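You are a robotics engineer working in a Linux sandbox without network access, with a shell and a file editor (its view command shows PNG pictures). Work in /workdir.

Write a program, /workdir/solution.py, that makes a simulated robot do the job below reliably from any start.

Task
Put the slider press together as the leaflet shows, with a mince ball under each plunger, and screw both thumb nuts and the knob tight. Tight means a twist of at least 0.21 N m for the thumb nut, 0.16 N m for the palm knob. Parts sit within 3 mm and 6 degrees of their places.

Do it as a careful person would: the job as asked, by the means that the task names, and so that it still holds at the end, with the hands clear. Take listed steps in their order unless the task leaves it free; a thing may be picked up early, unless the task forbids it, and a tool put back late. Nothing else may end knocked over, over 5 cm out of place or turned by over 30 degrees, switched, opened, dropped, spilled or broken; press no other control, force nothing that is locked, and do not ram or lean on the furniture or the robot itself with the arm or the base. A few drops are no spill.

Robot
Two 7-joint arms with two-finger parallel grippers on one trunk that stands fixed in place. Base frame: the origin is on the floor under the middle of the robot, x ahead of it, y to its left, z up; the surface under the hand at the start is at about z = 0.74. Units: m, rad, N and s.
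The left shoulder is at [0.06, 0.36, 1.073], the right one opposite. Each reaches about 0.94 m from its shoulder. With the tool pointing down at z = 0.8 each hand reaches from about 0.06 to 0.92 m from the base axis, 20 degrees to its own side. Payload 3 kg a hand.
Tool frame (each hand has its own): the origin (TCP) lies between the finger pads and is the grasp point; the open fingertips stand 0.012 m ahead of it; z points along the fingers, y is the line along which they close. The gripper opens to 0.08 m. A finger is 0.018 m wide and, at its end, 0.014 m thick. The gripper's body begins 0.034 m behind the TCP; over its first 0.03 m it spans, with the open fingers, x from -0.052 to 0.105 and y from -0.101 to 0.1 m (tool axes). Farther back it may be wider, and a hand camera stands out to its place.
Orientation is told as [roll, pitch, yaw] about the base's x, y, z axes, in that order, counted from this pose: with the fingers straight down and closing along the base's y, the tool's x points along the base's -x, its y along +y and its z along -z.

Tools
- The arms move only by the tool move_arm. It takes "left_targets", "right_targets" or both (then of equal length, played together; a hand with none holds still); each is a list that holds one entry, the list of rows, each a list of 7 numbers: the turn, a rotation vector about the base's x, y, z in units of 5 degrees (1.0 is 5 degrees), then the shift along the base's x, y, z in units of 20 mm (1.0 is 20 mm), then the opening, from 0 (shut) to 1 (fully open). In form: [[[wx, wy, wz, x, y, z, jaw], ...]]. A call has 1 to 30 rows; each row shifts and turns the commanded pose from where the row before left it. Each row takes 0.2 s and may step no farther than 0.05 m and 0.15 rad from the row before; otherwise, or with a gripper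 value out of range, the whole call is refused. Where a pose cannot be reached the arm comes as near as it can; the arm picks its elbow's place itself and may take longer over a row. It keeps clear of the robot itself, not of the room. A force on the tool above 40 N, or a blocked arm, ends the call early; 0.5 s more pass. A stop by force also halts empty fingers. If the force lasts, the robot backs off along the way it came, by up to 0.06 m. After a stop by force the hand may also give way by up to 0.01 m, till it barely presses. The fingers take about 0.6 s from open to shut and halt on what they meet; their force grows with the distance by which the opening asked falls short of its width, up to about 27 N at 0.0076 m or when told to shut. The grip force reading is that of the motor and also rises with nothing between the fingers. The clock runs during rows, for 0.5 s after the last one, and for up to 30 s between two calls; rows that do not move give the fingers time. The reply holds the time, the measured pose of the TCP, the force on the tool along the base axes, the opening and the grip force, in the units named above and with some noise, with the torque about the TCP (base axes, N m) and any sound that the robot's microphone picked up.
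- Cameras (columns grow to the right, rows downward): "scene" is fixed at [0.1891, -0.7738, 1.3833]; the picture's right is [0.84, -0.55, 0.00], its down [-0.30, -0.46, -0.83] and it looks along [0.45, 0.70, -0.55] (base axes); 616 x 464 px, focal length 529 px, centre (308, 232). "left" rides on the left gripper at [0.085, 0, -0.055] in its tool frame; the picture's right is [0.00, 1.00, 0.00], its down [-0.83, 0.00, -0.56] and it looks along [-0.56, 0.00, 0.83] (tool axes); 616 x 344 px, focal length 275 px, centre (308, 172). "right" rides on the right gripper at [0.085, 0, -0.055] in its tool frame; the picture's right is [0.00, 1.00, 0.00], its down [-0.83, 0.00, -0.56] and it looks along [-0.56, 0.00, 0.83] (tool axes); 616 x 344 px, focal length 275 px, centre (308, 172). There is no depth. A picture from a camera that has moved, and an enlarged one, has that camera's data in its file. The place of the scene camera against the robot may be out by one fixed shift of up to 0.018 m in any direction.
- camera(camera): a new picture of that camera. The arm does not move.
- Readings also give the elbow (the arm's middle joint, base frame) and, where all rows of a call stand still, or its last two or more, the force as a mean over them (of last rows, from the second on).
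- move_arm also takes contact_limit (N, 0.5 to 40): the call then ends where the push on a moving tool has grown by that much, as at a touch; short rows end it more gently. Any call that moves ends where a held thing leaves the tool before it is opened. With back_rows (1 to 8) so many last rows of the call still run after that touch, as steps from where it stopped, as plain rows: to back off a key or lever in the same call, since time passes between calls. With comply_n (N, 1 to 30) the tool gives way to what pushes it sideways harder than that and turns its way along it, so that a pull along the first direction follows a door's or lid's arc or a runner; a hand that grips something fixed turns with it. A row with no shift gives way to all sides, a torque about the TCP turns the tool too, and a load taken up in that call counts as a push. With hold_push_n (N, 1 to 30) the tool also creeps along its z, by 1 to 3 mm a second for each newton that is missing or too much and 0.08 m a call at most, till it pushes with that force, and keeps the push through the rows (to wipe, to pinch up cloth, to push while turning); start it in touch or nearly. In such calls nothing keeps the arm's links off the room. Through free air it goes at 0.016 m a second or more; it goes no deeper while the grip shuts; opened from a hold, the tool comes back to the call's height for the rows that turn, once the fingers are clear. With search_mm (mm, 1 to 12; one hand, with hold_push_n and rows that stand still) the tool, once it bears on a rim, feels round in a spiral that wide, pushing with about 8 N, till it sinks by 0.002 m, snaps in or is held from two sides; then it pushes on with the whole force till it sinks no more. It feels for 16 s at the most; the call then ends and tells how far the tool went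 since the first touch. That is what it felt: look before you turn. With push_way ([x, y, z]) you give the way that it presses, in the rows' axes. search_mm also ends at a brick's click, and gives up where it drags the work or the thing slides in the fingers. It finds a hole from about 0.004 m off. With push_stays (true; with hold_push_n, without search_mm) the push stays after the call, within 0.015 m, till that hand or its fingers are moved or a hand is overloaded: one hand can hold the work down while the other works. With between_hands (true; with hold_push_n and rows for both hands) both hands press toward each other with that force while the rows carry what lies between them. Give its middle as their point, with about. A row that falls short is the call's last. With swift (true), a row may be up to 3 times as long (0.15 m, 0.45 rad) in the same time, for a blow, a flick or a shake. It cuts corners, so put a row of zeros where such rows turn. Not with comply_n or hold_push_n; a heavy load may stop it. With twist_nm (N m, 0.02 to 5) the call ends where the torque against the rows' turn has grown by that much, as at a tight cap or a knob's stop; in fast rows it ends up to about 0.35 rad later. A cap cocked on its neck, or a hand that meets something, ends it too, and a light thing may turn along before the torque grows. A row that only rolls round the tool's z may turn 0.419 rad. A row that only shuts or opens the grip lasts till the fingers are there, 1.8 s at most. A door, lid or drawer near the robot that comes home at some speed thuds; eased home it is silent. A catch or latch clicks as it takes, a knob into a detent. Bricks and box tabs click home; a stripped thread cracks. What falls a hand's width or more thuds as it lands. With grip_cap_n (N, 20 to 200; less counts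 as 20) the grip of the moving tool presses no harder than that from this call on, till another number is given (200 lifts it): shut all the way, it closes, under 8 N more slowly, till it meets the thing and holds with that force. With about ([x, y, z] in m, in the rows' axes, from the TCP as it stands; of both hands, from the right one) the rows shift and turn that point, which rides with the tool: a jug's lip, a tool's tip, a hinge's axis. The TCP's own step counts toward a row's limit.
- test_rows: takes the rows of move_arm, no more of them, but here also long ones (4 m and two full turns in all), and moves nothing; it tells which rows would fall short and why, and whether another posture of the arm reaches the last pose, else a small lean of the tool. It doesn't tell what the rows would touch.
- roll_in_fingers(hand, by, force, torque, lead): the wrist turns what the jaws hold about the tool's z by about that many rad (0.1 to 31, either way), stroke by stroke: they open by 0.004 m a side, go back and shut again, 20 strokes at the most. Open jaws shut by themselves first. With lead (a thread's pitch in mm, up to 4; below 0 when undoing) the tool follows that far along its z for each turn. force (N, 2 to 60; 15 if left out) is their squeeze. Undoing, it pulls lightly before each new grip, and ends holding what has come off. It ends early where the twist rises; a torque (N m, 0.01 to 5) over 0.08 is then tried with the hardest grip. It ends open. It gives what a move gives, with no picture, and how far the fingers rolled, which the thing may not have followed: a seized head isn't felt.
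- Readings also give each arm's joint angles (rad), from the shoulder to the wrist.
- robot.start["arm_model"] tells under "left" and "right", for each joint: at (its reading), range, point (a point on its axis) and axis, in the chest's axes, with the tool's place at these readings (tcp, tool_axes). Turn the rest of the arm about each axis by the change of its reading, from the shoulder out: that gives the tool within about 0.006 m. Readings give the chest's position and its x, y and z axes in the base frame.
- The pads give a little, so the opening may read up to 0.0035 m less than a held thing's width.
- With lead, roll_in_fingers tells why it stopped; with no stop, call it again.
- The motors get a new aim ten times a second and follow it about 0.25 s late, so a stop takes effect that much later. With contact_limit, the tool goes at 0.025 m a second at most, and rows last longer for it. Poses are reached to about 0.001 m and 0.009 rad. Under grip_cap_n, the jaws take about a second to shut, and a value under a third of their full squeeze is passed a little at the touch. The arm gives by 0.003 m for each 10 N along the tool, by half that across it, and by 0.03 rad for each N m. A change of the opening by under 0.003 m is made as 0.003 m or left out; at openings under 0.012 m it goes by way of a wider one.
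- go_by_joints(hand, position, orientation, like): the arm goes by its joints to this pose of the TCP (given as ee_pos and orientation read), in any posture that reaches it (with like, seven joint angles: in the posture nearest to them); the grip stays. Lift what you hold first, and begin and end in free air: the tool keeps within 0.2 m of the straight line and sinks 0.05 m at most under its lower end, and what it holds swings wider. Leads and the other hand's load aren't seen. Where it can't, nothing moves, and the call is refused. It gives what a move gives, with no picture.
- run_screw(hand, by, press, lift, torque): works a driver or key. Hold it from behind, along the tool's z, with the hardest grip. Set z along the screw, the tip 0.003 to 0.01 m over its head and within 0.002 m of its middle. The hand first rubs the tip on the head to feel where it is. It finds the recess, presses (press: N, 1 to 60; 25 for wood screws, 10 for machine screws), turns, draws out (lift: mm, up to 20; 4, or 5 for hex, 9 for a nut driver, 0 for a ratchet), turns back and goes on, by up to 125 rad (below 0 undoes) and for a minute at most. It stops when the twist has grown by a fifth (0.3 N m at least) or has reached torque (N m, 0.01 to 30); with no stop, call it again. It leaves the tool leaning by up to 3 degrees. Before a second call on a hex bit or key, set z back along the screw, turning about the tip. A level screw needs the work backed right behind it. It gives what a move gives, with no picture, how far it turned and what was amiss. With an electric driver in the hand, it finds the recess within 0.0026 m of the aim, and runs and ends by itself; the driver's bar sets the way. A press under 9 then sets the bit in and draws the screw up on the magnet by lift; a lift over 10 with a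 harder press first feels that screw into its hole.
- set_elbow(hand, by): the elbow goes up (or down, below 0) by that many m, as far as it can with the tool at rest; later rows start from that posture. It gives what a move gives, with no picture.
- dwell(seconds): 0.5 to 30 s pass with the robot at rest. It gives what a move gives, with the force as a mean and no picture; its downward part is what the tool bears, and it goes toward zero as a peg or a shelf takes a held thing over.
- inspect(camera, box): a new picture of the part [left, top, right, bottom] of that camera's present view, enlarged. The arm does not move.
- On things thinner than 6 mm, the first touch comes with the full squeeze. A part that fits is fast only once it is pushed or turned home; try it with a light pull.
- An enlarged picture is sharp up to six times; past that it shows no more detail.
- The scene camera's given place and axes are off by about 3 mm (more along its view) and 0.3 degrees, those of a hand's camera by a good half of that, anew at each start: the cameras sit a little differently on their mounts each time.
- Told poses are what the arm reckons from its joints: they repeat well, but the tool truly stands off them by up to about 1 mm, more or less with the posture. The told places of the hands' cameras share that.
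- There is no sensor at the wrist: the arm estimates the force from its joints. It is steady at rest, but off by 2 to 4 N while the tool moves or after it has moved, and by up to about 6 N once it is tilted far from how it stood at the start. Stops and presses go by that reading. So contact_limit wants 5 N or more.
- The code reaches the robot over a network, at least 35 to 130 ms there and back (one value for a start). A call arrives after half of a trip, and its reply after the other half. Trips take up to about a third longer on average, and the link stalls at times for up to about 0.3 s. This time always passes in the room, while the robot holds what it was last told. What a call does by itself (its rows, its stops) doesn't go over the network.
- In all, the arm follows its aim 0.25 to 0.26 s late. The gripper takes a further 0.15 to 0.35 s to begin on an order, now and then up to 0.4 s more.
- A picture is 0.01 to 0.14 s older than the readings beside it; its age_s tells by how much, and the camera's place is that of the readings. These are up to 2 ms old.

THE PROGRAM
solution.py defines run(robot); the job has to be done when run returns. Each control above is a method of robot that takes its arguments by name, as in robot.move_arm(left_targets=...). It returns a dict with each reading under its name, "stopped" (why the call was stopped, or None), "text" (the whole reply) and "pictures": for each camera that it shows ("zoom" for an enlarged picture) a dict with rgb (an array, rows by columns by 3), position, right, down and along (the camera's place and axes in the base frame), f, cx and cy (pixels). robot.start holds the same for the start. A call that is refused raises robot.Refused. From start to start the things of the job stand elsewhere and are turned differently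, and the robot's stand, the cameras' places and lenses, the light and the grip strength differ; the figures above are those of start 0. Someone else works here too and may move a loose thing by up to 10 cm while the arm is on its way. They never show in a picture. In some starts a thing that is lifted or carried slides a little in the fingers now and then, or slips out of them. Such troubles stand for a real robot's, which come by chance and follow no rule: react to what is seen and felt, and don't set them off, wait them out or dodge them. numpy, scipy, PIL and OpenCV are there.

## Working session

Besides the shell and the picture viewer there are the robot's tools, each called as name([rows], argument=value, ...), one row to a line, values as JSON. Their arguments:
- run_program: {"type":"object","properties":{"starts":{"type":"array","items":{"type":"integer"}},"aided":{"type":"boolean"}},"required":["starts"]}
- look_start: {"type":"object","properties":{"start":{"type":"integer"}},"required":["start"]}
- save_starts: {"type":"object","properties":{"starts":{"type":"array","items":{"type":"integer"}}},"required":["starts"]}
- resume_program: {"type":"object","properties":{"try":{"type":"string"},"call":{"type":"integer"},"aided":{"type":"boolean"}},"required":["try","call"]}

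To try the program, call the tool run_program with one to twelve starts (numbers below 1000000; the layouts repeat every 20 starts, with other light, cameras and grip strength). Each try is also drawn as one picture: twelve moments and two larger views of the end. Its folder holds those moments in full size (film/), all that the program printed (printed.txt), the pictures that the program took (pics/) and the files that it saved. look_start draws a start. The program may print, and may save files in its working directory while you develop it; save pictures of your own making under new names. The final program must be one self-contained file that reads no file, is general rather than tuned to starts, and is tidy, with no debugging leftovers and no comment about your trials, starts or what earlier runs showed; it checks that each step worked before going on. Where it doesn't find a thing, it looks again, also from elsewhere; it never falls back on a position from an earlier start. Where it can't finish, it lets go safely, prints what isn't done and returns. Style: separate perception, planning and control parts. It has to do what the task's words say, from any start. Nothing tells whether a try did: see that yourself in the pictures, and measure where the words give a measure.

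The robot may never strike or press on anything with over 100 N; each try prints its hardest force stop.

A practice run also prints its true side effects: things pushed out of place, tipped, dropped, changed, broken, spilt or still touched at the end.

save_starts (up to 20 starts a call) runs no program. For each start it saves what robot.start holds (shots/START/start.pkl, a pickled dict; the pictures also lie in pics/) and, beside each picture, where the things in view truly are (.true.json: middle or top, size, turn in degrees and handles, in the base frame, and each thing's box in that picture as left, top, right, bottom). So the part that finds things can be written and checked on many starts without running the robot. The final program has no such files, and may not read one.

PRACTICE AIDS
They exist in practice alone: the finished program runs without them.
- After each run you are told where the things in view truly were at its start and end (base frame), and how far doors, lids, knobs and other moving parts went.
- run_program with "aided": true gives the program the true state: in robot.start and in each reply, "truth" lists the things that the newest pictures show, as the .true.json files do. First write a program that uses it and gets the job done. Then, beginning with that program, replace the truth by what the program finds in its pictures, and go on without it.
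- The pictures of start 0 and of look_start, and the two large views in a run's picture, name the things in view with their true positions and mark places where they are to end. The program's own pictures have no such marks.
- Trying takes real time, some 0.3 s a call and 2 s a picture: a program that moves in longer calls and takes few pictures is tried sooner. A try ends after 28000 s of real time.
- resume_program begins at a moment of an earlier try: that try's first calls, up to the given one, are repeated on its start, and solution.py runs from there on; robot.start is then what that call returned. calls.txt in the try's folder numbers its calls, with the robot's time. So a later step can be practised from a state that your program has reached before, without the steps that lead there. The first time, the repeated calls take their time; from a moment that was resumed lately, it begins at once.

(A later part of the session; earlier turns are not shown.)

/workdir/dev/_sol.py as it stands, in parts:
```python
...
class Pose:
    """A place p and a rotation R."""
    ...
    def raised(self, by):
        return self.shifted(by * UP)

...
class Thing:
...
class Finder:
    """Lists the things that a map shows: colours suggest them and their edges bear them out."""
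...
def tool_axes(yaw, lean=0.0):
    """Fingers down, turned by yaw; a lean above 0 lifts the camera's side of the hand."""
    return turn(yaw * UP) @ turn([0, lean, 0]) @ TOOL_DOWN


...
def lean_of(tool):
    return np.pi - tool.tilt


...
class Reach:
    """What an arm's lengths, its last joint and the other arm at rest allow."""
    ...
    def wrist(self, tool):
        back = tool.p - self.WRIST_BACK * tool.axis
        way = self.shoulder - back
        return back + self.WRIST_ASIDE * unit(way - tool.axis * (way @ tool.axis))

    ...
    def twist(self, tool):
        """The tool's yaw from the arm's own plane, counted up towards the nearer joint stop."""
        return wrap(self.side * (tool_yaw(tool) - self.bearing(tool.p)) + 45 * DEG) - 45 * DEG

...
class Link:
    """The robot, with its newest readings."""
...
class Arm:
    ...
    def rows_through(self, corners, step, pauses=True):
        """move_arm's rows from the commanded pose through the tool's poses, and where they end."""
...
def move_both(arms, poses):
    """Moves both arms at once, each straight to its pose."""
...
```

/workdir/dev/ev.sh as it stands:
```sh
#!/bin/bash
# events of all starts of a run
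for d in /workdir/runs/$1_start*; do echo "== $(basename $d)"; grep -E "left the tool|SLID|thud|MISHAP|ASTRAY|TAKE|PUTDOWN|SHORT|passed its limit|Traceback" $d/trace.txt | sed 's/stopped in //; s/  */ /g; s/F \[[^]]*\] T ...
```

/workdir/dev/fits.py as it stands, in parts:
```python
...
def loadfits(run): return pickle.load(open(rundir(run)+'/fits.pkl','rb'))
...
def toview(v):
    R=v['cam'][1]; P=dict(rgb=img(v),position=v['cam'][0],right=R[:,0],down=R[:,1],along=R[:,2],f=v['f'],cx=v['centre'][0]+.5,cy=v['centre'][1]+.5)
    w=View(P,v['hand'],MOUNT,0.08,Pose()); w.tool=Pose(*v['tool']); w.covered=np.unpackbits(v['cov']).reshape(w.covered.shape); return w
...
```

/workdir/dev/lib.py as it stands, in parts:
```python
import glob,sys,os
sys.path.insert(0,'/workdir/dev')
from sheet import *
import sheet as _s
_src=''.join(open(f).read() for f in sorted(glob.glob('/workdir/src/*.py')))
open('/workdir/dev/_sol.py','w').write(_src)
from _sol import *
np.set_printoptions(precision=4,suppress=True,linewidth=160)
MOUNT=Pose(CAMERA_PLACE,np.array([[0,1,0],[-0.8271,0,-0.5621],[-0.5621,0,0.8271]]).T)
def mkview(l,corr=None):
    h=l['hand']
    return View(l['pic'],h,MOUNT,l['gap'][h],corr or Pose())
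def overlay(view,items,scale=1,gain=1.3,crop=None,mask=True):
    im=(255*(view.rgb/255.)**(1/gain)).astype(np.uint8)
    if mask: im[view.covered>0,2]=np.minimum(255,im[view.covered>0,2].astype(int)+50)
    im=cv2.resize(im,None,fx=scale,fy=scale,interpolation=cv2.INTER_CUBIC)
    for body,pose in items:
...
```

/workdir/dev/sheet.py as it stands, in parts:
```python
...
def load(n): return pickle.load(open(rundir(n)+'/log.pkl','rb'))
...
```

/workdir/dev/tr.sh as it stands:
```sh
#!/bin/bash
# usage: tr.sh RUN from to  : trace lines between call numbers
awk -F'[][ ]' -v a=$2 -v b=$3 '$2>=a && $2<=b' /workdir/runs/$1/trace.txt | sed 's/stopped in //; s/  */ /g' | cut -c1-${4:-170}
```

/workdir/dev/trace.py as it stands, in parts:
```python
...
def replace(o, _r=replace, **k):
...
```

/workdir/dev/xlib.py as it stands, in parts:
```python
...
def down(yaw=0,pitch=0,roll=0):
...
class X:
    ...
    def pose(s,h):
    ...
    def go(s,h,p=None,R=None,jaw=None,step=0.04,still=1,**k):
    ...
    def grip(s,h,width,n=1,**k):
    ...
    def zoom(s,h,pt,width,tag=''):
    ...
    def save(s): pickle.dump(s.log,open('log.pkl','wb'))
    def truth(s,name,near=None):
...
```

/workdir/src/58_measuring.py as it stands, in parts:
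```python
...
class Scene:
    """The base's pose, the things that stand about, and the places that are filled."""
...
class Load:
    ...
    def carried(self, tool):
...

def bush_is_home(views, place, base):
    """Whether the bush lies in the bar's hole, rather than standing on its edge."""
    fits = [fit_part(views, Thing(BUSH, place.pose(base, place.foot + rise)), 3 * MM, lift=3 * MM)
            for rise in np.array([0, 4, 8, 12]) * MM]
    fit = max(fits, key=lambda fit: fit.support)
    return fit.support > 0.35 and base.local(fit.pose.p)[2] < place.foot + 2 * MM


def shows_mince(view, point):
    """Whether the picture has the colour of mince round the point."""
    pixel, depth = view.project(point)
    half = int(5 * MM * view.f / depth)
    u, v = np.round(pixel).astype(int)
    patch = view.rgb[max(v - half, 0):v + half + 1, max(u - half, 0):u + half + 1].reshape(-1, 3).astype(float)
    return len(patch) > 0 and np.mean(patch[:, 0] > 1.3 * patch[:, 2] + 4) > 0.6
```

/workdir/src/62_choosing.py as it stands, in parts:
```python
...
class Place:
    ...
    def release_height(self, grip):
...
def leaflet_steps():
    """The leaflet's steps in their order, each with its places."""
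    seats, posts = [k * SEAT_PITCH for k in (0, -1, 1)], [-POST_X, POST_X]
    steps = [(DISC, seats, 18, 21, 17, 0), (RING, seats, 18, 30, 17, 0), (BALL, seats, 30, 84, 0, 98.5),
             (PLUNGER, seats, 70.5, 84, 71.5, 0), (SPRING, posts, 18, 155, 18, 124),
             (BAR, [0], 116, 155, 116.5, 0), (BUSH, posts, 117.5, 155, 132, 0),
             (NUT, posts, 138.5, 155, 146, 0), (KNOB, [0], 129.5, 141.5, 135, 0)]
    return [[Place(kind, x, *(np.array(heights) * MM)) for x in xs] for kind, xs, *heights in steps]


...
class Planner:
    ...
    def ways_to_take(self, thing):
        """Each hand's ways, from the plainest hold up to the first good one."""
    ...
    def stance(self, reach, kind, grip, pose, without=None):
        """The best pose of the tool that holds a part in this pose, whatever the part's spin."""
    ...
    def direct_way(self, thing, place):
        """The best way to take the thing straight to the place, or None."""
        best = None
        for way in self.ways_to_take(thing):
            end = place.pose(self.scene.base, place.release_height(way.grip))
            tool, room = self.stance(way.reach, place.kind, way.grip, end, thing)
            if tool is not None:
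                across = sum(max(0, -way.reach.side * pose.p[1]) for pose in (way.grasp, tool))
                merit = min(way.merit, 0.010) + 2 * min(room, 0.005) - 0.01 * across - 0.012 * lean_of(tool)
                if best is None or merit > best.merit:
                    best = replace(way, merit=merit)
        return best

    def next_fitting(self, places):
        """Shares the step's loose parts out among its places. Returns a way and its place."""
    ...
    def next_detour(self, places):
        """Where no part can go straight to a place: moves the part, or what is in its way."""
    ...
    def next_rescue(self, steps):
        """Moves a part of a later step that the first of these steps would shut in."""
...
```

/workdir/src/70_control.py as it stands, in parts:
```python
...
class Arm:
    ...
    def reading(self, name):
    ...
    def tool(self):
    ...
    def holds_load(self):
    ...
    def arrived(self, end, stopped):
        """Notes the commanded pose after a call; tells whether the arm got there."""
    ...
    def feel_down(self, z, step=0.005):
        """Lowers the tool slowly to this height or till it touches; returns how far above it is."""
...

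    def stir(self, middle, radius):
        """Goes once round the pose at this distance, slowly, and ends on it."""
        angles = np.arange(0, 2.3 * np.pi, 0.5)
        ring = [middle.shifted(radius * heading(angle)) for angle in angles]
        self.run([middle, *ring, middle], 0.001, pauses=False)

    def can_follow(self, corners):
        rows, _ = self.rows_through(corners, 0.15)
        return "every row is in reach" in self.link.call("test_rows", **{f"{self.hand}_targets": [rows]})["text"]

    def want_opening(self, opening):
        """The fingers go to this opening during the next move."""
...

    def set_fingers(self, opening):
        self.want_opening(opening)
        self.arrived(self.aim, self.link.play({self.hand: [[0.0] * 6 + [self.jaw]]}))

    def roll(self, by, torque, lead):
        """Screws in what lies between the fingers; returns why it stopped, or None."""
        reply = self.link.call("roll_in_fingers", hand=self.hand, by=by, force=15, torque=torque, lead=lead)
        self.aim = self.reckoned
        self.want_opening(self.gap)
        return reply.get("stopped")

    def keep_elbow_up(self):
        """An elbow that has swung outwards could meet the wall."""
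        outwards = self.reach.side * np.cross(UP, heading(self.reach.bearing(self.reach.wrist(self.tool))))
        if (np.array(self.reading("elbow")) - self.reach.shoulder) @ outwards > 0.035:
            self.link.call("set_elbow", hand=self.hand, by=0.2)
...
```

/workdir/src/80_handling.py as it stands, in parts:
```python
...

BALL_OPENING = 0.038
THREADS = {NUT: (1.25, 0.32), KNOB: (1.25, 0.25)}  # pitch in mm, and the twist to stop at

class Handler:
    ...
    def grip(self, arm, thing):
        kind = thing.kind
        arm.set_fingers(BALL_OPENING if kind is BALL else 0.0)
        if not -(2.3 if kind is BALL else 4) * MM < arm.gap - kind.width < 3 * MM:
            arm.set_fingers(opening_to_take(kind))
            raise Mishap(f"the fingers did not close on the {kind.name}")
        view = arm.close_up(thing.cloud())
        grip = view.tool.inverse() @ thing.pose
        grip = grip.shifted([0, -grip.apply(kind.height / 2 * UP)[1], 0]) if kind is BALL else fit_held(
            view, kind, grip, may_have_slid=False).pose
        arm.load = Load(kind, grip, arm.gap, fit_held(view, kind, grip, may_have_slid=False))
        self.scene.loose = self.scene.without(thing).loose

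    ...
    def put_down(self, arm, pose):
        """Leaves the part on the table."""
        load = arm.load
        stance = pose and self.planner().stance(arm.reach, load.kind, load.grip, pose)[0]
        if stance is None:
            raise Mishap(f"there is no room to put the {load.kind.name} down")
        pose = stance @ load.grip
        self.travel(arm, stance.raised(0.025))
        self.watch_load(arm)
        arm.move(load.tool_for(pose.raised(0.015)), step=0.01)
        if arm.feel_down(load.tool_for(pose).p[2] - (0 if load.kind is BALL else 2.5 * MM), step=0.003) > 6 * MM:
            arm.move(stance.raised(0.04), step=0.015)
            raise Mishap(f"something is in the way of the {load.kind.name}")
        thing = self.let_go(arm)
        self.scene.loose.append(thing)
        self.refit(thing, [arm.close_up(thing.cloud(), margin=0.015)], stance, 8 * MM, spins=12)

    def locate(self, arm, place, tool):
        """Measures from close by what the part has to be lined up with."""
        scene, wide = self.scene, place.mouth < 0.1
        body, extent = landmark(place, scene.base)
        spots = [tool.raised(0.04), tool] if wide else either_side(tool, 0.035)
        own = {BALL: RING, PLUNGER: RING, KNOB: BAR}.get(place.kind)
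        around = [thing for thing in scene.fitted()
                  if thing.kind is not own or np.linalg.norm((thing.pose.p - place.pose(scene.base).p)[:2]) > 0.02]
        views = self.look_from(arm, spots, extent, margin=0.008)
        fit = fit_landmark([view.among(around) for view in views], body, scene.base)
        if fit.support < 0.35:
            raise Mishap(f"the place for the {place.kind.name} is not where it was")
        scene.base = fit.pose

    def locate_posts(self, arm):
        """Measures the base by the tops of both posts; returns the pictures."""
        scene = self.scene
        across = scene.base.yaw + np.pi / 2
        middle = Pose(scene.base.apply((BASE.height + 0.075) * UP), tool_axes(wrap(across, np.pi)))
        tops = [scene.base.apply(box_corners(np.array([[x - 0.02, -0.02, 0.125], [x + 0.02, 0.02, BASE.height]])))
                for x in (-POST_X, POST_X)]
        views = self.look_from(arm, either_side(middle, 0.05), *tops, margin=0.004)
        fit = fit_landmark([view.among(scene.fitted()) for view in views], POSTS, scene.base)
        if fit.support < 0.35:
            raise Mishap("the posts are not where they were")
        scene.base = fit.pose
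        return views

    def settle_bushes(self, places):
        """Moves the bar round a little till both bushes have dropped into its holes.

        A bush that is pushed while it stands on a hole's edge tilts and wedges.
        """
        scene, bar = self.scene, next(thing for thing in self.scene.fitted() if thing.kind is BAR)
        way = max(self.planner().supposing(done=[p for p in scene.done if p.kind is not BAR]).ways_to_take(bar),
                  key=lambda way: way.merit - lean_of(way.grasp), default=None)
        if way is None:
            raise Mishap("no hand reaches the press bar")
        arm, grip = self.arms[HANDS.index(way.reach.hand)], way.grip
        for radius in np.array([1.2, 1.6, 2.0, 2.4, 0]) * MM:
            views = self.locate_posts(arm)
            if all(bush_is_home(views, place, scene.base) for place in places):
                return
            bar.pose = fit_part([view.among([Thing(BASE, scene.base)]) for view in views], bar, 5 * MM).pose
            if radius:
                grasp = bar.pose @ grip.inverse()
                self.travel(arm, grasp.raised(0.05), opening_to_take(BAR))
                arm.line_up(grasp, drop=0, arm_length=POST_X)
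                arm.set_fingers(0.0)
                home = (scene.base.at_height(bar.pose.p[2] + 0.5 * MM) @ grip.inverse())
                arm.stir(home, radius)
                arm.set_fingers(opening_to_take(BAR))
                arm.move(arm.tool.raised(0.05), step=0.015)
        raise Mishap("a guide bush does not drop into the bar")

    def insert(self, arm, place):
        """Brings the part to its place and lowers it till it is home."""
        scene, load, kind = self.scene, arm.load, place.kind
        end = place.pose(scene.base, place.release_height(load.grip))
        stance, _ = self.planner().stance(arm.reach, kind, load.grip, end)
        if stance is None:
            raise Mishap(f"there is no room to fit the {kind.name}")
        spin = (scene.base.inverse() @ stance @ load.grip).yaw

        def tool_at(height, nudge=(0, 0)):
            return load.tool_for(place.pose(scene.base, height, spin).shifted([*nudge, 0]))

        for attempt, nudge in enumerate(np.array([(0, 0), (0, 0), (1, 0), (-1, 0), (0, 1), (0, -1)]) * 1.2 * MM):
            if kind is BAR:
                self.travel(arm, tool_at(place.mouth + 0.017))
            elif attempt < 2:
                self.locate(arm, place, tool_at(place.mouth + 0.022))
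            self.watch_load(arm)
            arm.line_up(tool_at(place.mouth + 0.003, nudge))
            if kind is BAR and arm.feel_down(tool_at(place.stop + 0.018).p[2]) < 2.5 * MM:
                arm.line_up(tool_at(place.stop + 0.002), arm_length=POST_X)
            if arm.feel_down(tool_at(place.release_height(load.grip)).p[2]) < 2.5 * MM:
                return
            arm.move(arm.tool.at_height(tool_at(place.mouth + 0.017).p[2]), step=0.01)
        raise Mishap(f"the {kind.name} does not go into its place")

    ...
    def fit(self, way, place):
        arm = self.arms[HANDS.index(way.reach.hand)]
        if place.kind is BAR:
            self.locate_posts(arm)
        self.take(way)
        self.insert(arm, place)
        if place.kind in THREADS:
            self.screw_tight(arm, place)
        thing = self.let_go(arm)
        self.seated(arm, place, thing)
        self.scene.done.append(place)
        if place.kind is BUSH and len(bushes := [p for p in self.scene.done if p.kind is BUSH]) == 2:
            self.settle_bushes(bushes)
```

```bash
cd /workdir; cat src/10_head.py src/55_finding.py src/75_looking.py
```

```text
"""Puts the slider press together as its leaflet shows.

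The file has five parts: the models of the parts and of the hand, perception, planning,
control, and the job's steps. Units are m, rad, N and s unless a name or a note says otherwise.
"""
import copy
from dataclasses import dataclass, replace
from functools import cached_property
from itertools import permutations

import cv2
import numpy as np
from scipy import ndimage
from scipy.spatial.transform import Rotation

MM = 0.001
DEG = np.pi / 180
UP = np.array([0.0, 0.0, 1.0])
HANDS = ("left", "right")


# ======================================================================================
# Geometry
# ======================================================================================

def unit(v):
    v = np.asarray(v, float)
    return v / np.maximum(np.linalg.norm(v, axis=-1, keepdims=True), 1e-12)


def turn(rotvec):
    return Rotation.from_rotvec(np.asarray(rotvec, float)).as_matrix()


def rotvec_of(matrix):
    return Rotation.from_matrix(matrix).as_rotvec()


def wrap(angle, period=2 * np.pi):
    return (angle + period / 2) % period - period / 2


def heading(angle):
    return np.array([np.cos(angle), np.sin(angle), 0.0])


def shortest_turn(a, b):
    """The rotation that takes direction a to direction b."""
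    axis = np.cross(a, b)
    if np.linalg.norm(axis) < 1e-9:
        axis = np.cross(a, [0.6, 0.8, 0.0] if abs(a[2]) > 0.5 else UP)
    return turn(unit(axis) * np.arccos(np.clip(np.dot(a, b), -1, 1)))


class Pose:
    """A place p and a rotation R."""

    def __init__(self, p=(0.0, 0.0, 0.0), R=None):
        self.p = np.array(p, float)
        self.R = np.eye(3) if R is None else np.array(R, float)

    def __matmul__(self, other):
        return Pose(self.p + self.R @ other.p, self.R @ other.R)

    def inverse(self):
        return Pose(-self.R.T @ self.p, self.R.T)

    def apply(self, points):
        return np.asarray(points, float) @ self.R.T + self.p

    def local(self, points):
        return (np.asarray(points, float) - self.p) @ self.R

    def shifted(self, by):
        return Pose(self.p + by, self.R)

    def raised(self, by):
        return self.shifted(by * UP)

    def at_height(self, z):
        return Pose([self.p[0], self.p[1], z], self.R)

    def twisted(self, twist):
        """Shifted by twist[:3] and turned about its own origin by twist[3:], in outer axes."""
        return Pose(self.p + twist[:3], turn(twist[3:]) @ self.R)

    @property
    def axis(self):
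        return self.R[:, 2]

    @property
    def yaw(self):
        return np.arctan2(self.R[1, 0], self.R[0, 0])

    @property
    def tilt(self):
        return np.arccos(np.clip(self.R[2, 2], -1, 1))


def upright(x, y, z, yaw=0.0):
    return Pose([x, y, z], turn(yaw * UP))


def distance(a, b, arm_length=0.1):
    """How far apart two poses are; their turn counts as the way of a point that far out."""
    return np.linalg.norm(a.p - b.p) + arm_length * np.linalg.norm(rotvec_of(a.R @ b.R.T))


@dataclass
class Room:
    """What stands still: the table's top (its middle and half sizes) and the leaflet's foot."""
    table: Pose
    half: np.ndarray
    leaflet: Pose

    def is_open(self, xy, margin=0.012):
        """Which spots lie on the table, and not under or behind the leaflet."""
        def local(pose):
            return (xy - pose.p[:2]) @ pose.R[:2, :2]

        area = np.all(np.abs(local(self.table)) < self.half - margin, -1)
        if self.leaflet is not None:
            back, aside = np.moveaxis(local(self.leaflet), -1, 0)
            area &= (back < -0.005) | (np.abs(aside) > LEAFLET_WIDTH / 2 + 0.005)
        return area


def find_room(table_map):
    green = table_map.layer("green", 0.0)
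    patches, _ = ndimage.label(cv2.erode(np.uint8(green > 0.6), np.ones((7, 7), np.uint8)))
    top = patches == np.argmax(np.bincount(patches.ravel())[1:]) + 1
    middle, size, angle = cv2.minAreaRect(np.float32(table_map.xy[top]))
    yaw = wrap(angle * DEG, np.pi / 2)
    size = np.array(size if abs(wrap(angle * DEG - yaw, np.pi)) < 0.1 else size[::-1])
    room = Room(upright(*middle, TABLE_Z, yaw), size / 2 + 3 * table_map.CELL, None)
    half = LEAFLET_WIDTH / MM / 2
    score, yaws = table_map.pattern(
        1 - green, [(0, 60, -half, half)],
        [(-20, 0, -half, half), (0, 50, half, half + 60), (0, 50, -half - 60, -half)], np.arange(-45, 46, 2.5) * DEG)
    for place, _, cell in table_map.peaks(score * room.is_open(table_map.xy, 0.05), 0.55, 1, 1):
        room.leaflet = upright(*place, TABLE_Z, yaws[cell])
    return room


def turning(axis, about, pose):
    """The twist that turns the pose about a line through the point."""
    return np.concatenate([np.cross(axis, pose.p - about), axis])


def fit_part(views, thing, reach, lift=1.2 * MM, spins=1, tilt=0.0):
    """Fits a thing that rests on something; lift and tilt tell how far off these may be.

    A spring's wire only fits at the right spin about its axis, so that many spins are tried.
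    """
    kind, pose = thing.kind, thing.pose
    twists, spreads = list(SLIDE_AND_LIFT), [0.05, 0.05, lift]
    lying = abs(pose.axis[2]) < 0.9
    if lying or not kind.round:
        twists.append(turning(UP, thing.middle, pose))
        spreads.append(0.2)
    if lying:
        twists.append(turning(unit(np.cross(UP, pose.axis)), thing.middle, pose))
        spreads.append(0.1)
    elif tilt:
        twists += [turning(axis, thing.middle, pose) for axis in np.eye(3)[:2]]
        spreads += [tilt, tilt]
    if kind is SPRING:
        twists.append(turning(pose.axis, pose.p, pose))
        spreads.append(0.6)
    starts = [pose @ upright(0, 0, 0, 2 * np.pi * k / spins) for k in range(spins if kind is SPRING else 1)]
    return max((fit_body(views, kind.body, start, twists, spreads, reach) for start in starts),
               key=lambda fit: fit.support)


class Finder:
    """Lists the things that a map shows: colours suggest them and their edges bear them out."""

    def __init__(self, views, room=None):
        self.views, self.map = views, TableMap(views)
        self.room = room or find_room(self.map)
        self.area = self.room.is_open(self.map.xy) & (np.linalg.norm(self.map.xy, axis=-1) < 0.98)
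        self.props = []
        self.props = [prop for kind in (PLATE, STAND) for cue in self._cues(kind)
                      for prop in self._suggestions(kind, cue, 1)]

    def leave_out(self, thing, margin=0.010):
        outline = cv2.convexHull(np.float32((thing.cloud()[:, :2] - self.map.low) / self.map.CELL))
        patch = cv2.fillConvexPoly(np.zeros(self.area.shape, np.uint8), np.int32(outline[:, 0, ::-1]), 1)
        self.area &= ndimage.distance_transform_edt(patch == 0) * self.map.CELL > margin

    def find(self, kind, count):
        doubtful = kind in (NUT, SPRING)
        found = []
        for cue in self._cues(kind) if count else ():
            fits = [self._fit(thing) for thing in self._suggestions(kind, cue, count - len(found) + 2 * doubtful)]
            for fit in sorted(fits, key=lambda fit: -fit.support)[:count - len(found)]:
                if fit.support > (0.43 if doubtful else 0.25):
                    found.append(Thing(kind, fit.pose))
                    self.leave_out(found[-1])
            if len(found) == count:
                break
        return found

    def confirm(self, thing):
        """The thing in a list if it still stands where it did, else an empty list."""
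        fit = self._fit(thing)
        if fit.support < 0.35:
            return []
        self.leave_out(Thing(thing.kind, fit.pose))
        return [Thing(thing.kind, fit.pose)]

    def _fit(self, thing):
        views = sorted((v for v in self.views if v.shows(v.project(thing.middle)[0], 10)),
                       key=lambda v: np.linalg.norm(v.eye - thing.middle))
        views = [v for v in views if v.hand == views[0].hand][:3]
        fit = fit_part(views, thing, 7 * MM, spins=5)
        return replace(fit, pose=fit.pose.at_height(thing.pose.p[2])) if thing.pose.tilt < 1 * DEG else fit

    def _suggestions(self, kind, cue, count):
        score, yaws, least, rest = cue
        apart = max(0.04, 0.9 * np.ptp(kind.body.cloud[:, 0]))
        peaks = self.map.peaks(np.where(self.area, score, -9), least, apart, count)
        return [Thing(kind, upright(*place, rest_height([*place, 0], self.props), yaws[cell]) @ rest)
                for place, _, cell in peaks]

    def _cues(self, kind):
        """For each way that the kind may rest: scores, directions, the least score, the pose."""
        m, standing, any_yaw = self.map, Pose(), np.zeros(self.area.shape)
        if kind.name == BASE.name:
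            yield *m.strip(m.layer("black", 0.016), 320, 100, 15, step=3), 0.3, standing
        elif kind is BAR:
            yield *m.strip(m.layer("steel", 0.014), 310, 36, 12, step=3), 0.45, standing
        elif kind is STAND:
            yield *m.strip(m.layer("warm", 0.008), 130, 44, 12), 0.55, standing
        elif kind is PLATE:
            yield m.spot("steel", 12, (0, 90), (100, 115)), any_yaw, 0.6, standing
        elif kind is DISC:
            yield m.spot("white", 12, (0, 24), (30, 38)), any_yaw, 0.6, standing
        elif kind is PLUNGER:
            yield m.spot("purple", 12, (0, 24), (31, 38)), any_yaw, 0.4, standing
        elif kind is BALL:
            yield m.spot("warm", 22, (0, 18), (28, 36)), any_yaw, 0.6, standing
        elif kind is KNOB:
            spot, light = m.spot("warm", 28, (0, 19), (29, 37)), m.ring_mean(m.layer("light", 0.028), 0, 14)
            yield np.where(spot > 0.75, spot - light, 0), any_yaw, 0.95, standing
        elif kind is BUSH:
            yield m.spot("brass", 21, (5, 13), (19, 25)), any_yaw, 0.3, standing
        elif kind is NUT:
            yield m.spot("black", 17, (0, 15), (21, 28)), any_yaw, 0.4, standing
        elif kind is RING:
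            steel, light = m.layer("steel", 0.066), m.layer("light", 0.066)
            rim = m.ring_mean(steel, 27.5, 29.5) - m.ring_mean(steel, 33, 37)
            hollow = m.ring_mean(light, 27.5, 29.5) - m.ring_mean(light, 18, 24)
            yield np.minimum(rim, 1.5 * hollow), any_yaw, 0.3, standing
        elif kind is SPRING:
            column = np.min([m.spot("busy", z, (0, 12), (18, 30)) for z in (20, 40, 60, 80, 92)], 0)
            yield column, any_yaw, 0.26, standing
            busy = m.ring_mean(m.layer("busy", 0.015), 0, 4)
            solid = cv2.erode(busy, np.uint8(kernel(0, 6 * MM, m.CELL) > 0))
            yield *m.strip(solid, 86, 12, 14), 0.12, Pose([-0.049, 0, 0.012], turn([0, np.pi / 2, 0]))


def find_all(finder, wanted):
    """The loose parts, as many of each kind as wanted."""
    order = (BAR, DISC, PLUNGER, RING, BUSH, KNOB, BALL, NUT, SPRING)
    return [thing for kind in order for thing in finder.find(kind, wanted.get(kind, 0))]


# ======================================================================================
# Control: looking the table over
# ======================================================================================

def sweep(arms, variant):
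    """Pictures of the whole table from both hands; each variant looks from other places."""
    ahead, aside, yaw = [(0.0, 0.0, 0.0), (0.07, -0.05, 25.0), (0.03, 0.04, -25.0)][variant % 3]
    axes, views = tool_axes(yaw * DEG, 10 * DEG), []
    for sides, xs in (((0.36, -0.12), (0.55, 0.40, 0.26)), ((0.12, -0.42), (0.26, 0.40, 0.55))):
        for x in xs:
            eyes = [np.array([x + ahead, y + aside, 1.16]) for y in sides]
            move_both(arms, [arm.aimed_at(eye, 0, axes) for arm, eye in zip(arms, eyes)])
            views += [arm.glance() for arm in arms]
    move_both(arms, [arm.reach.rest for arm in arms])
    return views


def calibrate_camera(arm, base):
    """Looks at the base from several sides to find how the hand's camera sits."""
    extent = base.apply(box_corners(np.array([[-0.12, -0.05, 0], [0.12, 0.05, 0.02]])))
    views = []
    for yaw, lean, length in ((-55, 0, 0.29), (0, 0, 0.29), (55, 0, 0.29), (0, 25, 0.29), (0, 0, 0.42)):
        arm.move(arm.reach.within(arm.aimed_at(base.apply(BASE_TOP * UP), length, tool_axes(yaw * DEG, lean * DEG))))
        views.append(arm.close_up(extent))
    arm.move(arm.reach.rest)
    correction, fit = calibrate(views, BASE.body, base)
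    if fit.support < 0.4:
        raise Mishap(f"the {arm.hand} camera could not be calibrated on the base")
    arm.correction, arm.calibrated = correction, True


def survey(arms, room, done, variant, known_base=None):
    """Looks the table over and returns the scene."""
    views = sweep(arms, variant)
    for _ in range(2):
        finder = Finder(views, room)
        press = press_with(done)
        bases = known_base and finder.confirm(Thing(press, known_base)) or finder.find(press, 1)
        if not bases:
            raise Mishap("the base was not found")
        fresh = [arm for arm in arms if not arm.calibrated]
        if not fresh:
            break
        for arm in fresh:
            calibrate_camera(arm, bases[0].pose)
        for view in views:
            view.camera = view.told @ arms[HANDS.index(view.hand)].correction
    wanted = {kind: count - sum(place.kind is kind for place in done) for kind, count in PARTS.items()}
    return Scene(finder.room, bases[0].pose, finder.props, find_all(finder, wanted), done)
```

```bash
cd /workdir; cat > dev/e10.py <<'EOF'

def run(robot):
    x=X(robot)
    balls=x.truth('mince ball')
    print([(b['centre'],b['size']) for b in balls])
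    for i,b in enumerate(balls):
        c=np.array(b['centre']); h='left' if c[1]>0 else 'right'
        if c[0]>0.74: continue
        for yaw in (0,50):
            R=down(yaw)
            x.go(h,[x.pose(h)[0][0],x.pose(h)[0][1],1.0]); x.go(h,[c[0],c[1],1.0],R,jaw=0.056/0.08)
            x.go(h,c+[0,0,0.04],R); x.go(h,c+[0,0,0.007],R,step=0.01)
            out=[]
            for w in (42,39,36) if yaw else (43,40,37):
                x.grip(h,w/1000,2); out.append((w,round(x.st[h+'_finger_gap']*1000,1),x.st[h+'_grasp_force']))
            if yaw and i==len(balls)-1: 
                x.grip(h,0,3); out.append((0,round(x.st[h+'_finger_gap']*1000,1),x.st[h+'_grasp_force']))
            print(i,yaw,out)
            x.grip(h,0.056); x.go(h,c+[0,0,0.05],R,step=0.01)
            if yaw: x.zoom(h,c,0.09,str(i))
        x.go(h,[c[0],c[1],1.05]); x.go(h,[0.42,0.38 if h=='left' else -0.45,1.1],down(0))
    x.save()
EOF
cat dev/xlib.py dev/e10.py > solution.py
```

```text
(no output)
```

run_program(starts=[15], aided=true)

```text
start 15: the program ran to its end; ended at 100 s after 64 calls; force stops 0; side effects: sp ball2 broken; picture: runs/019_start15/film.png
truly, at the start (base frame, m): press base middle [0.571, -0.006, 0.817], turned -88.0 degrees; lifter disc middle [0.405, 0.437, 0.746], turned 29.0 degrees; mould ring middle [0.706, 0.111, 0.773], turned 176.0 degrees; mince ball middle [0.38, -0.382, 0.76], turned -88.0 degrees; plunger middle [0.682, 0.194, 0.761], turned 98.0 degrees; lifter disc middle [0.383, 0.309, 0.746], turned -147.0 degrees; mould ring middle [0.812, 0.427, 0.773], turned 132.0 degrees; mince ball middle [0.579, -0.335, 0.765], turned 136.0 degrees; plunger middle [0.727, 0.293, 0.761], turned 28.0 degrees; lifter disc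 middle [0.475, 0.28, 0.746], turned 143.0 degrees; mould ring middle [0.52, 0.498, 0.773], turned 31.0 degrees; mince ball middle [0.577, -0.267, 0.766], turned -85.0 degrees; plunger middle [0.532, 0.376, 0.761], turned 64.0 degrees; press bar middle [0.476, -0.033, 0.753], turned -88.0 degrees; press spring middle [0.73, -0.315, 0.789], turned -170.0 degrees; guide bush middle [0.316, -0.043, 0.75], turned -58.0 degrees
truly, at the end (base frame, m): press base middle [0.571, -0.006, 0.817], turned -88.0 degrees; lifter disc middle [0.405, 0.437, 0.746], turned 29.0 degrees; mould ring middle [0.706, 0.111, 0.773], turned 176.0 degrees; mince ball middle [0.381, -0.382, 0.76], turned -88.0 degrees; plunger middle [0.682, 0.194, 0.761], turned 98.0 degrees; lifter disc middle [0.383, 0.309, 0.746], turned -147.0 degrees; mould ring middle [0.812, 0.427, 0.773], turned 132.0 degrees; mince ball middle [0.58, -0.335, 0.765], turned 136.0 degrees; plunger middle [0.727, 0.293, 0.761], turned 28.0 degrees; lifter disc middle [0.475, 0.28, 0.746], turned 143.0 degrees; mould ring middle [0.52, 0.498, 0.773], turned 31.0 degrees; mince ball middle [0.577, -0.268, 0.766], turned -85.0 degrees; plunger middle [0.532, 0.376, 0.761], turned 64.0 degrees; press bar middle [0.476, -0.033, 0.753], turned -88.0 degrees; press spring middle [0.73, -0.315, 0.789], turned -170.0 degrees; guide bush middle [0.316, -0.043, 0.75], turned -58.0 degrees
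[([0.38, -0.382, 0.76], [0.041, 0.041, 0.041]), ([0.579, -0.335, 0.765], [0.041, 0.041, 0.041]), ([0.577, -0.267, 0.766], [0.041, 0.041, 0.041])]
0 0 [(43, 43.0, 0.0), (40, 39.4, 6.6), (37, 38.6, 11.8)]
0 50 [(42, 41.7, 0.1), (39, 39.8, 4.4), (36, 38.1, 16.3)]
1 0 [(43, 43.2, 0.1), (40, 39.4, 6.2), (37, 38.6, 12.7)]
1 50 [(42, 41.7, 0.3), (39, 39.8, 4.7), (36, 38.1, 16.2)]
2 0 [(43, 43.2, 0.0), (40, 39.3, 6.2), (37, 38.4, 12.2)]
2 50 [(42, 41.5, 0.0), (39, 39.8, 4.9), (36, 38.2, 16.7), (0, 33.8, 32.8)]
```

```bash
cd /workdir; for d in runs/01[12]_start*; do echo -n "$(basename $d): "; awk '/TAKE ball/{p=1} /INSERT|PUTDOWN|SURVEY/{p=0} p&&/gap(3[0-9]|4[0-2])\./{for(i=1;i<=NF;i++) if($i~/^gap/) printf "%s %s %s; ", $4,$i,$(i+1)}' $d/trace.txt; echo; done
```

```text
011_start0: r gap39.7 gf4; r gap39.0 gf5; r gap39.7 gf4; 
011_start1: r gap39.1 gf5; r gap39.6 gf5; r gap39.1 gf5; 
011_start12: 
011_start2: 
012_start0: r gap39.7 gf4; r gap39.0 gf4; r gap39.4 gf3; 
012_start13: r gap39.6 gf5; r gap39.6 gf5; r gap39.6 gf6; 
012_start14: r gap40.9 gf11; r gap39.5 gf6; r gap39.5 gf7; 
012_start15: r gap38.8 gf7; r gap38.4 gf3; r gap38.8 gf8; r gap38.4 gf3; r gap38.8 gf8; 
012_start3: 
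012_start4: 
```

```bash
cd /workdir; dev/tr.sh 012_start13 118 140 200 | grep -v elbow; dev/ev.sh 012 40 130 | awk '/start14/{p=1} /start15/{p=0} p' | head -20; cat dev/pl1.py
```

```text
[119 172] fit#22 part disc sup0.75 n350 d [-0.1 -0.3 0.1] rot [-0. -0.4 0. ]
[119 172] SEATED disc [-0.1 -0.3 -0.1] tilt0.4 true-[1.5 0.3 0. ] tilt0
[119 172] TAKE bar left [516.7 -37.9 740. ] yaw-89 lean0
[122 180] set_ l [515.2 -38.4 76.9] F [ 0.5 1.4 -0.7] Tz-0.02 gap49.8 gf0 
[123 180] fit#23 part bar sup0.79 n329 d [-0.3 -2.4 0.9] rot [-0. -0. -0.1]
[125 184] move l [516.1 -38.7 14.2] F [ 0.2 0.5 -0.2] Tz-0.05 gap49.8 gf0 
[125 184] feel short0.4 drift [ 0.5 -0. -32.1]
[126 184] fit#24 part bar sup0.78 n480 d [ 0.1 0.1 -0.3] rot [ 0. -0. 0.1]
[127 185] move l [516.1 -38.7 14.4] F [0.1 1. 0.3] Tz-0.05 gap35.7 gf33 
[128 185] fit#25 held bar sup0.82 n117 d [-0.1 -0.2 -0.2] rot [ 0.1 -0. -0.1]
[128 185] fit#26 held bar sup0.82 n117 d [ 0. -0. 0.] rot [ 0.1 -0. 0. ]
[129 187] PUTDOWN bar [510. 110. 740.]
[132 190] set_ l [511.9 110. 40.1] F [-0.4 1.5 -4.3] Tz-0.01 gap35.7 gf33 
[133 190] fit#27 held bar sup0.81 n117 d [-0. -0. -0.] rot [ 0.1 -0. 0. ]
[135 193] move l [511.7 109.5 14.1] F [ 1.1 0.6 -3.4] Tz0.09 gap35.7 gf34 row 6 (left hand): the force on the tool passed its limit at 40 N (the readings are from after the stop)
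[135 193] feel short1.5 drift [ -0.3 -0.2 -15.8]
[136 195] move l [511.4 109.6 14.1] F [ 0.9 1.4 -0.6] Tz-0.08 gap43.8 gf0 
[138 196] fit#28 part bar sup0.81 n312 d [-0.1 0.1 0.2] rot [ 0. -0. 0.]
[138 196] TAKE ring left [684.3 167.2 740. ] yaw15 lean0
== 012_start14
[113 168] TAKE ring left [407.4 128. 740. ] yaw-30 lean0
[131 192] SLID [-0.8 -0.2 58.7] tilt0.4
[361 481] TAKE spring right [ 600.6 -157.2 740. ] yaw23 lean0
[388 514] MISHAP no hand can bring a press bar to its place
[409 543] MISHAP no hand can bring a press bar to its place
[430 574] MISHAP the base was not found
[451 599] MISHAP the base was not found
[471 622] MISHAP no hand can bring a press bar to its place
# offline planning test on cached scenes
from lib import *
import time,_sol
def scene_of(s,run='5'):
    fn=f'/workdir/dev/scene_{s}.pkl'
    K={k.name:k for k in list(PARTS)+[PLATE,STAND]}
    if not os.path.exists(fn):
        L=load(f'{run}:{s}')
        F=Finder([mkview(l) for l in L if l['tag']=='survey']); b=F.find(BASE,1)[0]
        C={h:calibrate([mkview(l) for l in L if l['tag']=='calib' and l['hand']==h],BASE.body,b.pose)[0] for h in HANDS}
        F=Finder([mkview(l,C[l['hand']]) for l in L if l['tag']=='survey'],F.room); b=F.find(BASE,1)[0]; T=find_all(F,PARTS)
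        pickle.dump((F.room,b.pose,[(t.kind.name,t.pose) for t in F.props],[(t.kind.name,t.pose) for t in T]),open(fn,'wb'))
    r,b,p,l=pickle.load(open(fn,'rb'))
    return Scene(r,b,[Thing(K[n],q) for n,q in p],[Thing(K[n],q) for n,q in l],[])
if __name__=='__main__':
  for s in eval(sys.argv[1]):
    sc=scene_of(s); R=[Reach(h) for h in HANDS]; steps=leaflet_steps(); t0=time.time(); out=[]; tmax=0
    for step in steps:
        for n in range(10):
            places=[p for p in step if p not in sc.done]
            if not places: break
            t1=time.time()
            P=Planner(sc,R); tag='RESCUE'; mv=P.next_rescue([places]+steps[steps.index(step)+1:]) if n==0 or last=='RESCUE' else None; f=None
            if not mv:
                f=P.next_fitting(places); tag='DETOUR'
                if not f: mv=P.next_detour(places)
            tmax=max(tmax,time.time()-t1); last=tag
            if f:
                w,p=f; tool,room=P.stance(w.reach,p.kind,w.grip,p.pose(sc.base,p.release_height(w.grip)),w.thing)
                pm=[x.merit for x in P.ways_to_take(w.thing) if x.grasp is w.grasp][0]; lean=lean_of(w.grasp)/DEG
                out.append(f"{p.kind.name.split()[-1][:3]}{w.reach.hand[0].upper()}"+(f"({pm/MM:.0f},{room/MM:.1f})" if pm<.006 or room<(.0015 if p.kind in (BALL,SPRING) else .003) else '')+(f"^{lean:.0f}" if lean>5 else '')); sc.loose.remove(w.thing); sc.done.append(p)
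            elif mv:
                w,pose=mv; out.append(f"[{tag} {w.thing.kind.name} {w.reach.hand[0]} {w.thing.pose.p[:2].round(2)}->{pose.p[:2].round(2)} tilt{pose.tilt/DEG:.0f}]"); w.thing.pose=pose
            else: out.append(f'STUCK {places[0].kind.name} {[t.pose.p.round(2) for t in sc.loose if t.kind is places[0].kind]}'); sc.done+=places; sc.loose=[t for t in sc.loose if t.kind is not places[0].kind]; break
    print(s,' '.join(out),'t%.0f/%.1f'%(time.time()-t0,tmax),flush=True)
```

```bash
cd /workdir; cat dev/fits.py dev/lib.py | head -90
```

```text
from lib import *
def loadfits(run): return pickle.load(open(rundir(run)+'/fits.pkl','rb'))
def img(v): return cv2.imdecode(v['jpg'],1)
def toview(v):
    R=v['cam'][1]; P=dict(rgb=img(v),position=v['cam'][0],right=R[:,0],down=R[:,1],along=R[:,2],f=v['f'],cx=v['centre'][0]+.5,cy=v['centre'][1]+.5)
    w=View(P,v['hand'],MOUNT,0.08,Pose()); w.tool=Pose(*v['tool']); w.covered=np.unpackbits(v['cov']).reshape(w.covered.shape); return w
if __name__=='__main__':
    D=loadfits(sys.argv[1]); ims=[];tags=[]
    for i in eval(sys.argv[2]):
        f=D['fits'][i]
        for vi,pts in list(zip(f['views'],f['pts']))[-int(sys.argv[5]) if len(sys.argv)>5 else 0:]:
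            w=toview(D['views'][vi]); im=(255*(w.rgb/255.)**(1/1.3)).astype(np.uint8)
            uv=w.project(pts)[0]
            for u,v in uv[w.shows(uv)]: cv2.circle(im,(int(round(u)),int(round(v))),1,(255,0,0),-1)
            ims.append(im); tags.append(f"#{i} {f['name']}")
    sheet(ims,int(sys.argv[3]) if len(sys.argv)>3 else 3,float(sys.argv[4]) if len(sys.argv)>4 else .7,tags=tags)
import glob,sys,os
sys.path.insert(0,'/workdir/dev')
from sheet import *
import sheet as _s
_src=''.join(open(f).read() for f in sorted(glob.glob('/workdir/src/*.py')))
open('/workdir/dev/_sol.py','w').write(_src)
from _sol import *
np.set_printoptions(precision=4,suppress=True,linewidth=160)
MOUNT=Pose(CAMERA_PLACE,np.array([[0,1,0],[-0.8271,0,-0.5621],[-0.5621,0,0.8271]]).T)
def mkview(l,corr=None):
    h=l['hand']
    return View(l['pic'],h,MOUNT,l['gap'][h],corr or Pose())
def overlay(view,items,scale=1,gain=1.3,crop=None,mask=True):
    im=(255*(view.rgb/255.)**(1/gain)).astype(np.uint8)
    if mask: im[view.covered>0,2]=np.minimum(255,im[view.covered>0,2].astype(int)+50)
    im=cv2.resize(im,None,fx=scale,fy=scale,interpolation=cv2.INTER_CUBIC)
    for body,pose in items:
        p,_=body.visible_edges(pose.local(view.eye)); uv=view.project(pose.apply(p))[0]
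        for u,v in uv:
            u,v=int((u+.5)*scale),int((v+.5)*scale)
            if 0<=u<im.shape[1] and 0<=v<im.shape[0]: im[v,u]=(255,0,0)
    return im
```

```bash
cd /workdir; python3 - <<'EOF'
import re
def sub(path, old, new, n=1):
    s=open(path).read(); assert s.count(old)>=1, (path, old); open(path,'w').write(s.replace(old,new,n))
def cut(path, start, end):
    s=open(path).read(); a=s.index(start); b=s.index(end,a); open(path,'w').write(s[:a]+s[b:])
C='src/70_control.py'; H='src/80_handling.py'; M='src/58_measuring.py'
cut(C,'    def stir(self','    def can_follow')
sub(C,'    def can_follow','''    def twist_down(self, z, axis_point):
        """Turns the tool to and fro under a light push that gives way sideways, till it is down at
        this height or sinks no more; returns how far above it is.
        """
        rows = [[0, 0, 1.5 * way, 0, 0, 0, self.jaw] for way in [1] * 3 + [-1] * 6 + [1] * 3]
        for _ in range(4):
            before = self.tool
            self.link.play({self.hand: rows}, hold_push_n=4, comply_n=1, push_way=[0, 0, -1],
                           about=[*(axis_point - before.p)[:2].tolist(), 0])
            self.aim = self.reckoned
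            if self.tool.p[2] < z + 1 * MM or self.tool.p[2] > before.p[2] - 0.3 * MM:
                break
        return self.tool.p[2] - z

    def can_follow''')
sub(C,'''    def set_fingers(self, opening):
        self.want_opening(opening)
        self.arrived(self.aim, self.link.play({self.hand: [[0.0] * 6 + [self.jaw]]}))
''','''    def set_fingers(self, opening):
        self.want_opening(opening)
        self.arrived(self.aim, self.link.play({self.hand: [[0.0] * 6 + [self.jaw]]}))

    def pinch(self, width, force):
        """Closes on something soft, a little further each time, till it is held with about this force."""
        opening = width
        while opening > width - 6 * MM:
            self.set_fingers(opening)
            lack = force - self.reading("grasp_force")
            if lack < 1.5:
                return
            self.set_fingers(opening + 4 * MM)
            opening -= min(0.4 * lack, 1.5) * MM
''')
cut(H,'    def settle_bushes(','    def insert(')
cut(M,'def bush_is_home','def shows_mince')
sub(H,'BALL_OPENING = 0.038\n','BALL_GRIP_FORCE = 5.0\n')
sub(H,'''        arm.set_fingers(BALL_OPENING if kind is BALL else 0.0)
        if not -(2.3 if kind is BALL else 4) * MM < arm.gap - kind.width < 3 * MM:''','''        if kind is BALL:
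            arm.pinch(kind.width - 1.5 * MM, BALL_GRIP_FORCE)
        else:
            arm.set_fingers(0.0)
        if not -4 * MM < arm.gap - kind.width < 3 * MM or arm.reading("grasp_force") < 3:''')
sub(H,'(0 if load.kind is BALL else 2.5 * MM), step=0.003) > 6 * MM','(0 if load.kind is BALL else 1 * MM), step=0.003) > 5 * MM')
sub(H,'''            if arm.feel_down(tool_at(place.release_height(load.grip)).p[2]) < 2.5 * MM:
                return
''','''            end = tool_at(place.release_height(load.grip)).p[2]
            short = arm.feel_down(end)
            if kind in TWISTED_IN and short > 1.5 * MM and arm.holds_load():
                short = arm.twist_down(end, load.carried(arm.tool).middle)
            if short < 2.5 * MM:
                return
''')
sub(H,'THREADS = {','TWISTED_IN = (BUSH, NUT, KNOB)  # these jam when they are pushed straight\nTHREADS = {')
sub(H,'''        if kind is BUSH:
            return True
''','''        if kind in THREADS:
            return True
''')
sub(H,'''        if place.kind is BUSH and len(bushes := [p for p in self.scene.done if p.kind is BUSH]) == 2:
            self.settle_bushes(bushes)
''','')
sub(H,'''        """Measures the base by the tops of both posts; returns the pictures."""''','''        """Measures the base by the tops of both posts."""''')
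sub(H,'''        scene.base = fit.pose
        return views
''','''        scene.base = fit.pose
''')
sub('src/62_choosing.py','(BUSH, posts, 117.5, 155, 132, 0)','(BUSH, posts, 117.5, 155, 117.5, 0)')
sub('src/62_choosing.py','(NUT, posts, 138.5, 155, 146, 0), (KNOB, [0], 129.5, 141.5, 135, 0)','(NUT, posts, 138.5, 155, 147, 0), (KNOB, [0], 129.5, 141.5, 135.5, 0)')
sub('src/62_choosing.py','''            if tool is not None:
                across''','''            if tool is not None and lean_of(tool) < 35 * DEG:
                across''')
EOF
cat > dev/pl2.py <<'EOF'
# offline planning test on a run's survey:  pl2.py RUN:START[:k] ...
from fits import *
import time
K={k.name:k for k in list(PARTS)+[PLATE,STAND]}
def scene_of(tag):
    r,s,*k=tag.split(':'); S=loadfits(f'{r}:{s}')['surveys'][int(k[0]) if k else 0]
    F=Finder([toview(v) for v in S['views']]); steps=leaflet_steps()
    done=[p for st in steps for p in st if (p.kind.name,p.x) in S['done']]
    return Scene(F.room,Pose(*S['base']),F.props,[Thing(K[n],Pose(p,R)) for n,p,R in S['loose']],done),steps
def play(sc,steps):
    R=[Reach(h) for h in HANDS]; t0=time.time(); out=[]; tmax=0
    for step in steps:
        for n in range(10):
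            places=[p for p in step if p not in sc.done]
            if not places: break
            t1=time.time()
            P=Planner(sc,R); tag='RESCUE'; mv=P.next_rescue([places]+steps[steps.index(step)+1:]); f=None
            if not mv:
                f=P.next_fitting(places); tag='DETOUR'
                if not f: mv=P.next_detour(places)
            tmax=max(tmax,time.time()-t1)
            if f:
                w,p=f; tool,room=P.stance(w.reach,p.kind,w.grip,p.pose(sc.base,p.release_height(w.grip)),w.thing)
                pm=[x.merit for x in P.ways_to_take(w.thing) if x.grasp is w.grasp][0]; lean=lean_of(w.grasp)/DEG
                out.append(f"{p.kind.name.split()[-1][:3]}{w.reach.hand[0].upper()}"+(f"({pm/MM:.0f},{room/MM:.1f})" if pm<.006 or room<(.0015 if p.kind in (BALL,SPRING) else .003) else '')+(f"^{lean:.0f}" if lean>5 else '')); sc.loose.remove(w.thing); sc.done.append(p)
            elif mv:
                w,pose=mv; out.append(f"[{tag} {w.thing.kind.name} {w.reach.hand[0]} {w.thing.pose.p[:2].round(2)}->{pose.p[:2].round(2)} tilt{pose.tilt/DEG:.0f}]"); w.thing.pose=pose
            else: out.append(f'STUCK {places[0].kind.name} {[t.pose.p.round(2) for t in sc.loose if t.kind is places[0].kind]}'); sc.done+=places; sc.loose=[t for t in sc.loose if t.kind is not places[0].kind]; break
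    return ' '.join(out)+' t%.0f/%.1f'%(time.time()-t0,tmax)
if __name__=='__main__':
    for tag in sys.argv[1:]:
        sc,steps=scene_of(tag); print(tag,sc.base.p,play(sc,steps),flush=True)
EOF
cd dev; python3 pl2.py 12:14; python3 - <<'EOF'
from pl2 import *
sc,steps=scene_of('12:14'); R=[Reach(h) for h in HANDS]
bar=[t for t in sc.loose if t.kind is BAR][0]; print(bar.pose.p,bar.pose.yaw/DEG,sc.base.yaw/DEG)
for n in (0,1,2,4,5):
    P=Planner(replace(sc,loose=[bar],done=[p for s in steps[:n] for p in s]),R)
    print(n,[(w.reach.hand,round(w.merit/MM,1),round(lean_of(w.grasp)/DEG)) for w in P.ways_to_take(bar)], P.direct_way(bar,steps[5][0]) and 1)
EOF
```

```text
12:14 [ 0.4582 -0.1228  0.74  ] disR disL disR rinL rinL rinR balR(5,3.4)^15 balR balR(12,0.9)^30 pluL^15 pluL pluR sprR sprR STUCK press bar [array([ 0.37, -0.1 ,  0.74])] busR(11,2.0) STUCK guide bush [array([ 0.23, -0.31,  0.74])] nutR nutR knoL t38/3.1
[ 0.3706 -0.0994  0.74  ] -90.06074307007395 -88.78639867039468
0 [] None
1 [] None
2 [] None
4 [] None
5 [] None
```

```bash
cd /workdir; cat > dev/e11.py <<'EOF'

import pickle
def run(robot):
    link=Link(robot); arms=[Arm(link,h) for h in HANDS]
    move_both(arms,[a.reach.rest for a in arms])
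    rng=np.random.default_rng(int(abs(robot.start['left_ee_pos'][0])*1e5)+int(robot.start['pictures']['left']['rgb'].sum())%9973); out=[]
    while len(out)<400:
        a=arms[rng.integers(2)]; s=a.reach.side
        p=[rng.uniform(.17,.85),s*rng.uniform(-.35,.6),0.765]
        lean=rng.choice([0,0,15,-15,30,-30,45,-45,55])*DEG
        tool=Pose(p,tool_axes(rng.uniform(-np.pi,np.pi),lean))
        w=a.reach.wrist(tool); st=np.linalg.norm(w-a.reach.shoulder); tw=a.reach.twist(tool)
        if st>0.74 or tw>120*DEG or tw<-210*DEG or np.linalg.norm((tool.p-a.reach.RESTS[-s])[:2])<0.2: continue
        rows,_=a.rows_through([tool.raised(0.15),tool],0.15)
        try: t=robot.test_rows(**{a.hand+'_targets':[rows]})['text']
        except robot.Refused as e: t='REF '+str(e)
        out.append((a.hand,tool.p,tool.R,lean,len(rows),t))
    pickle.dump(out,open('reach.pkl','wb'))
EOF
cat src/*.py dev/e11.py > solution.py
```

```text
(no output)
```

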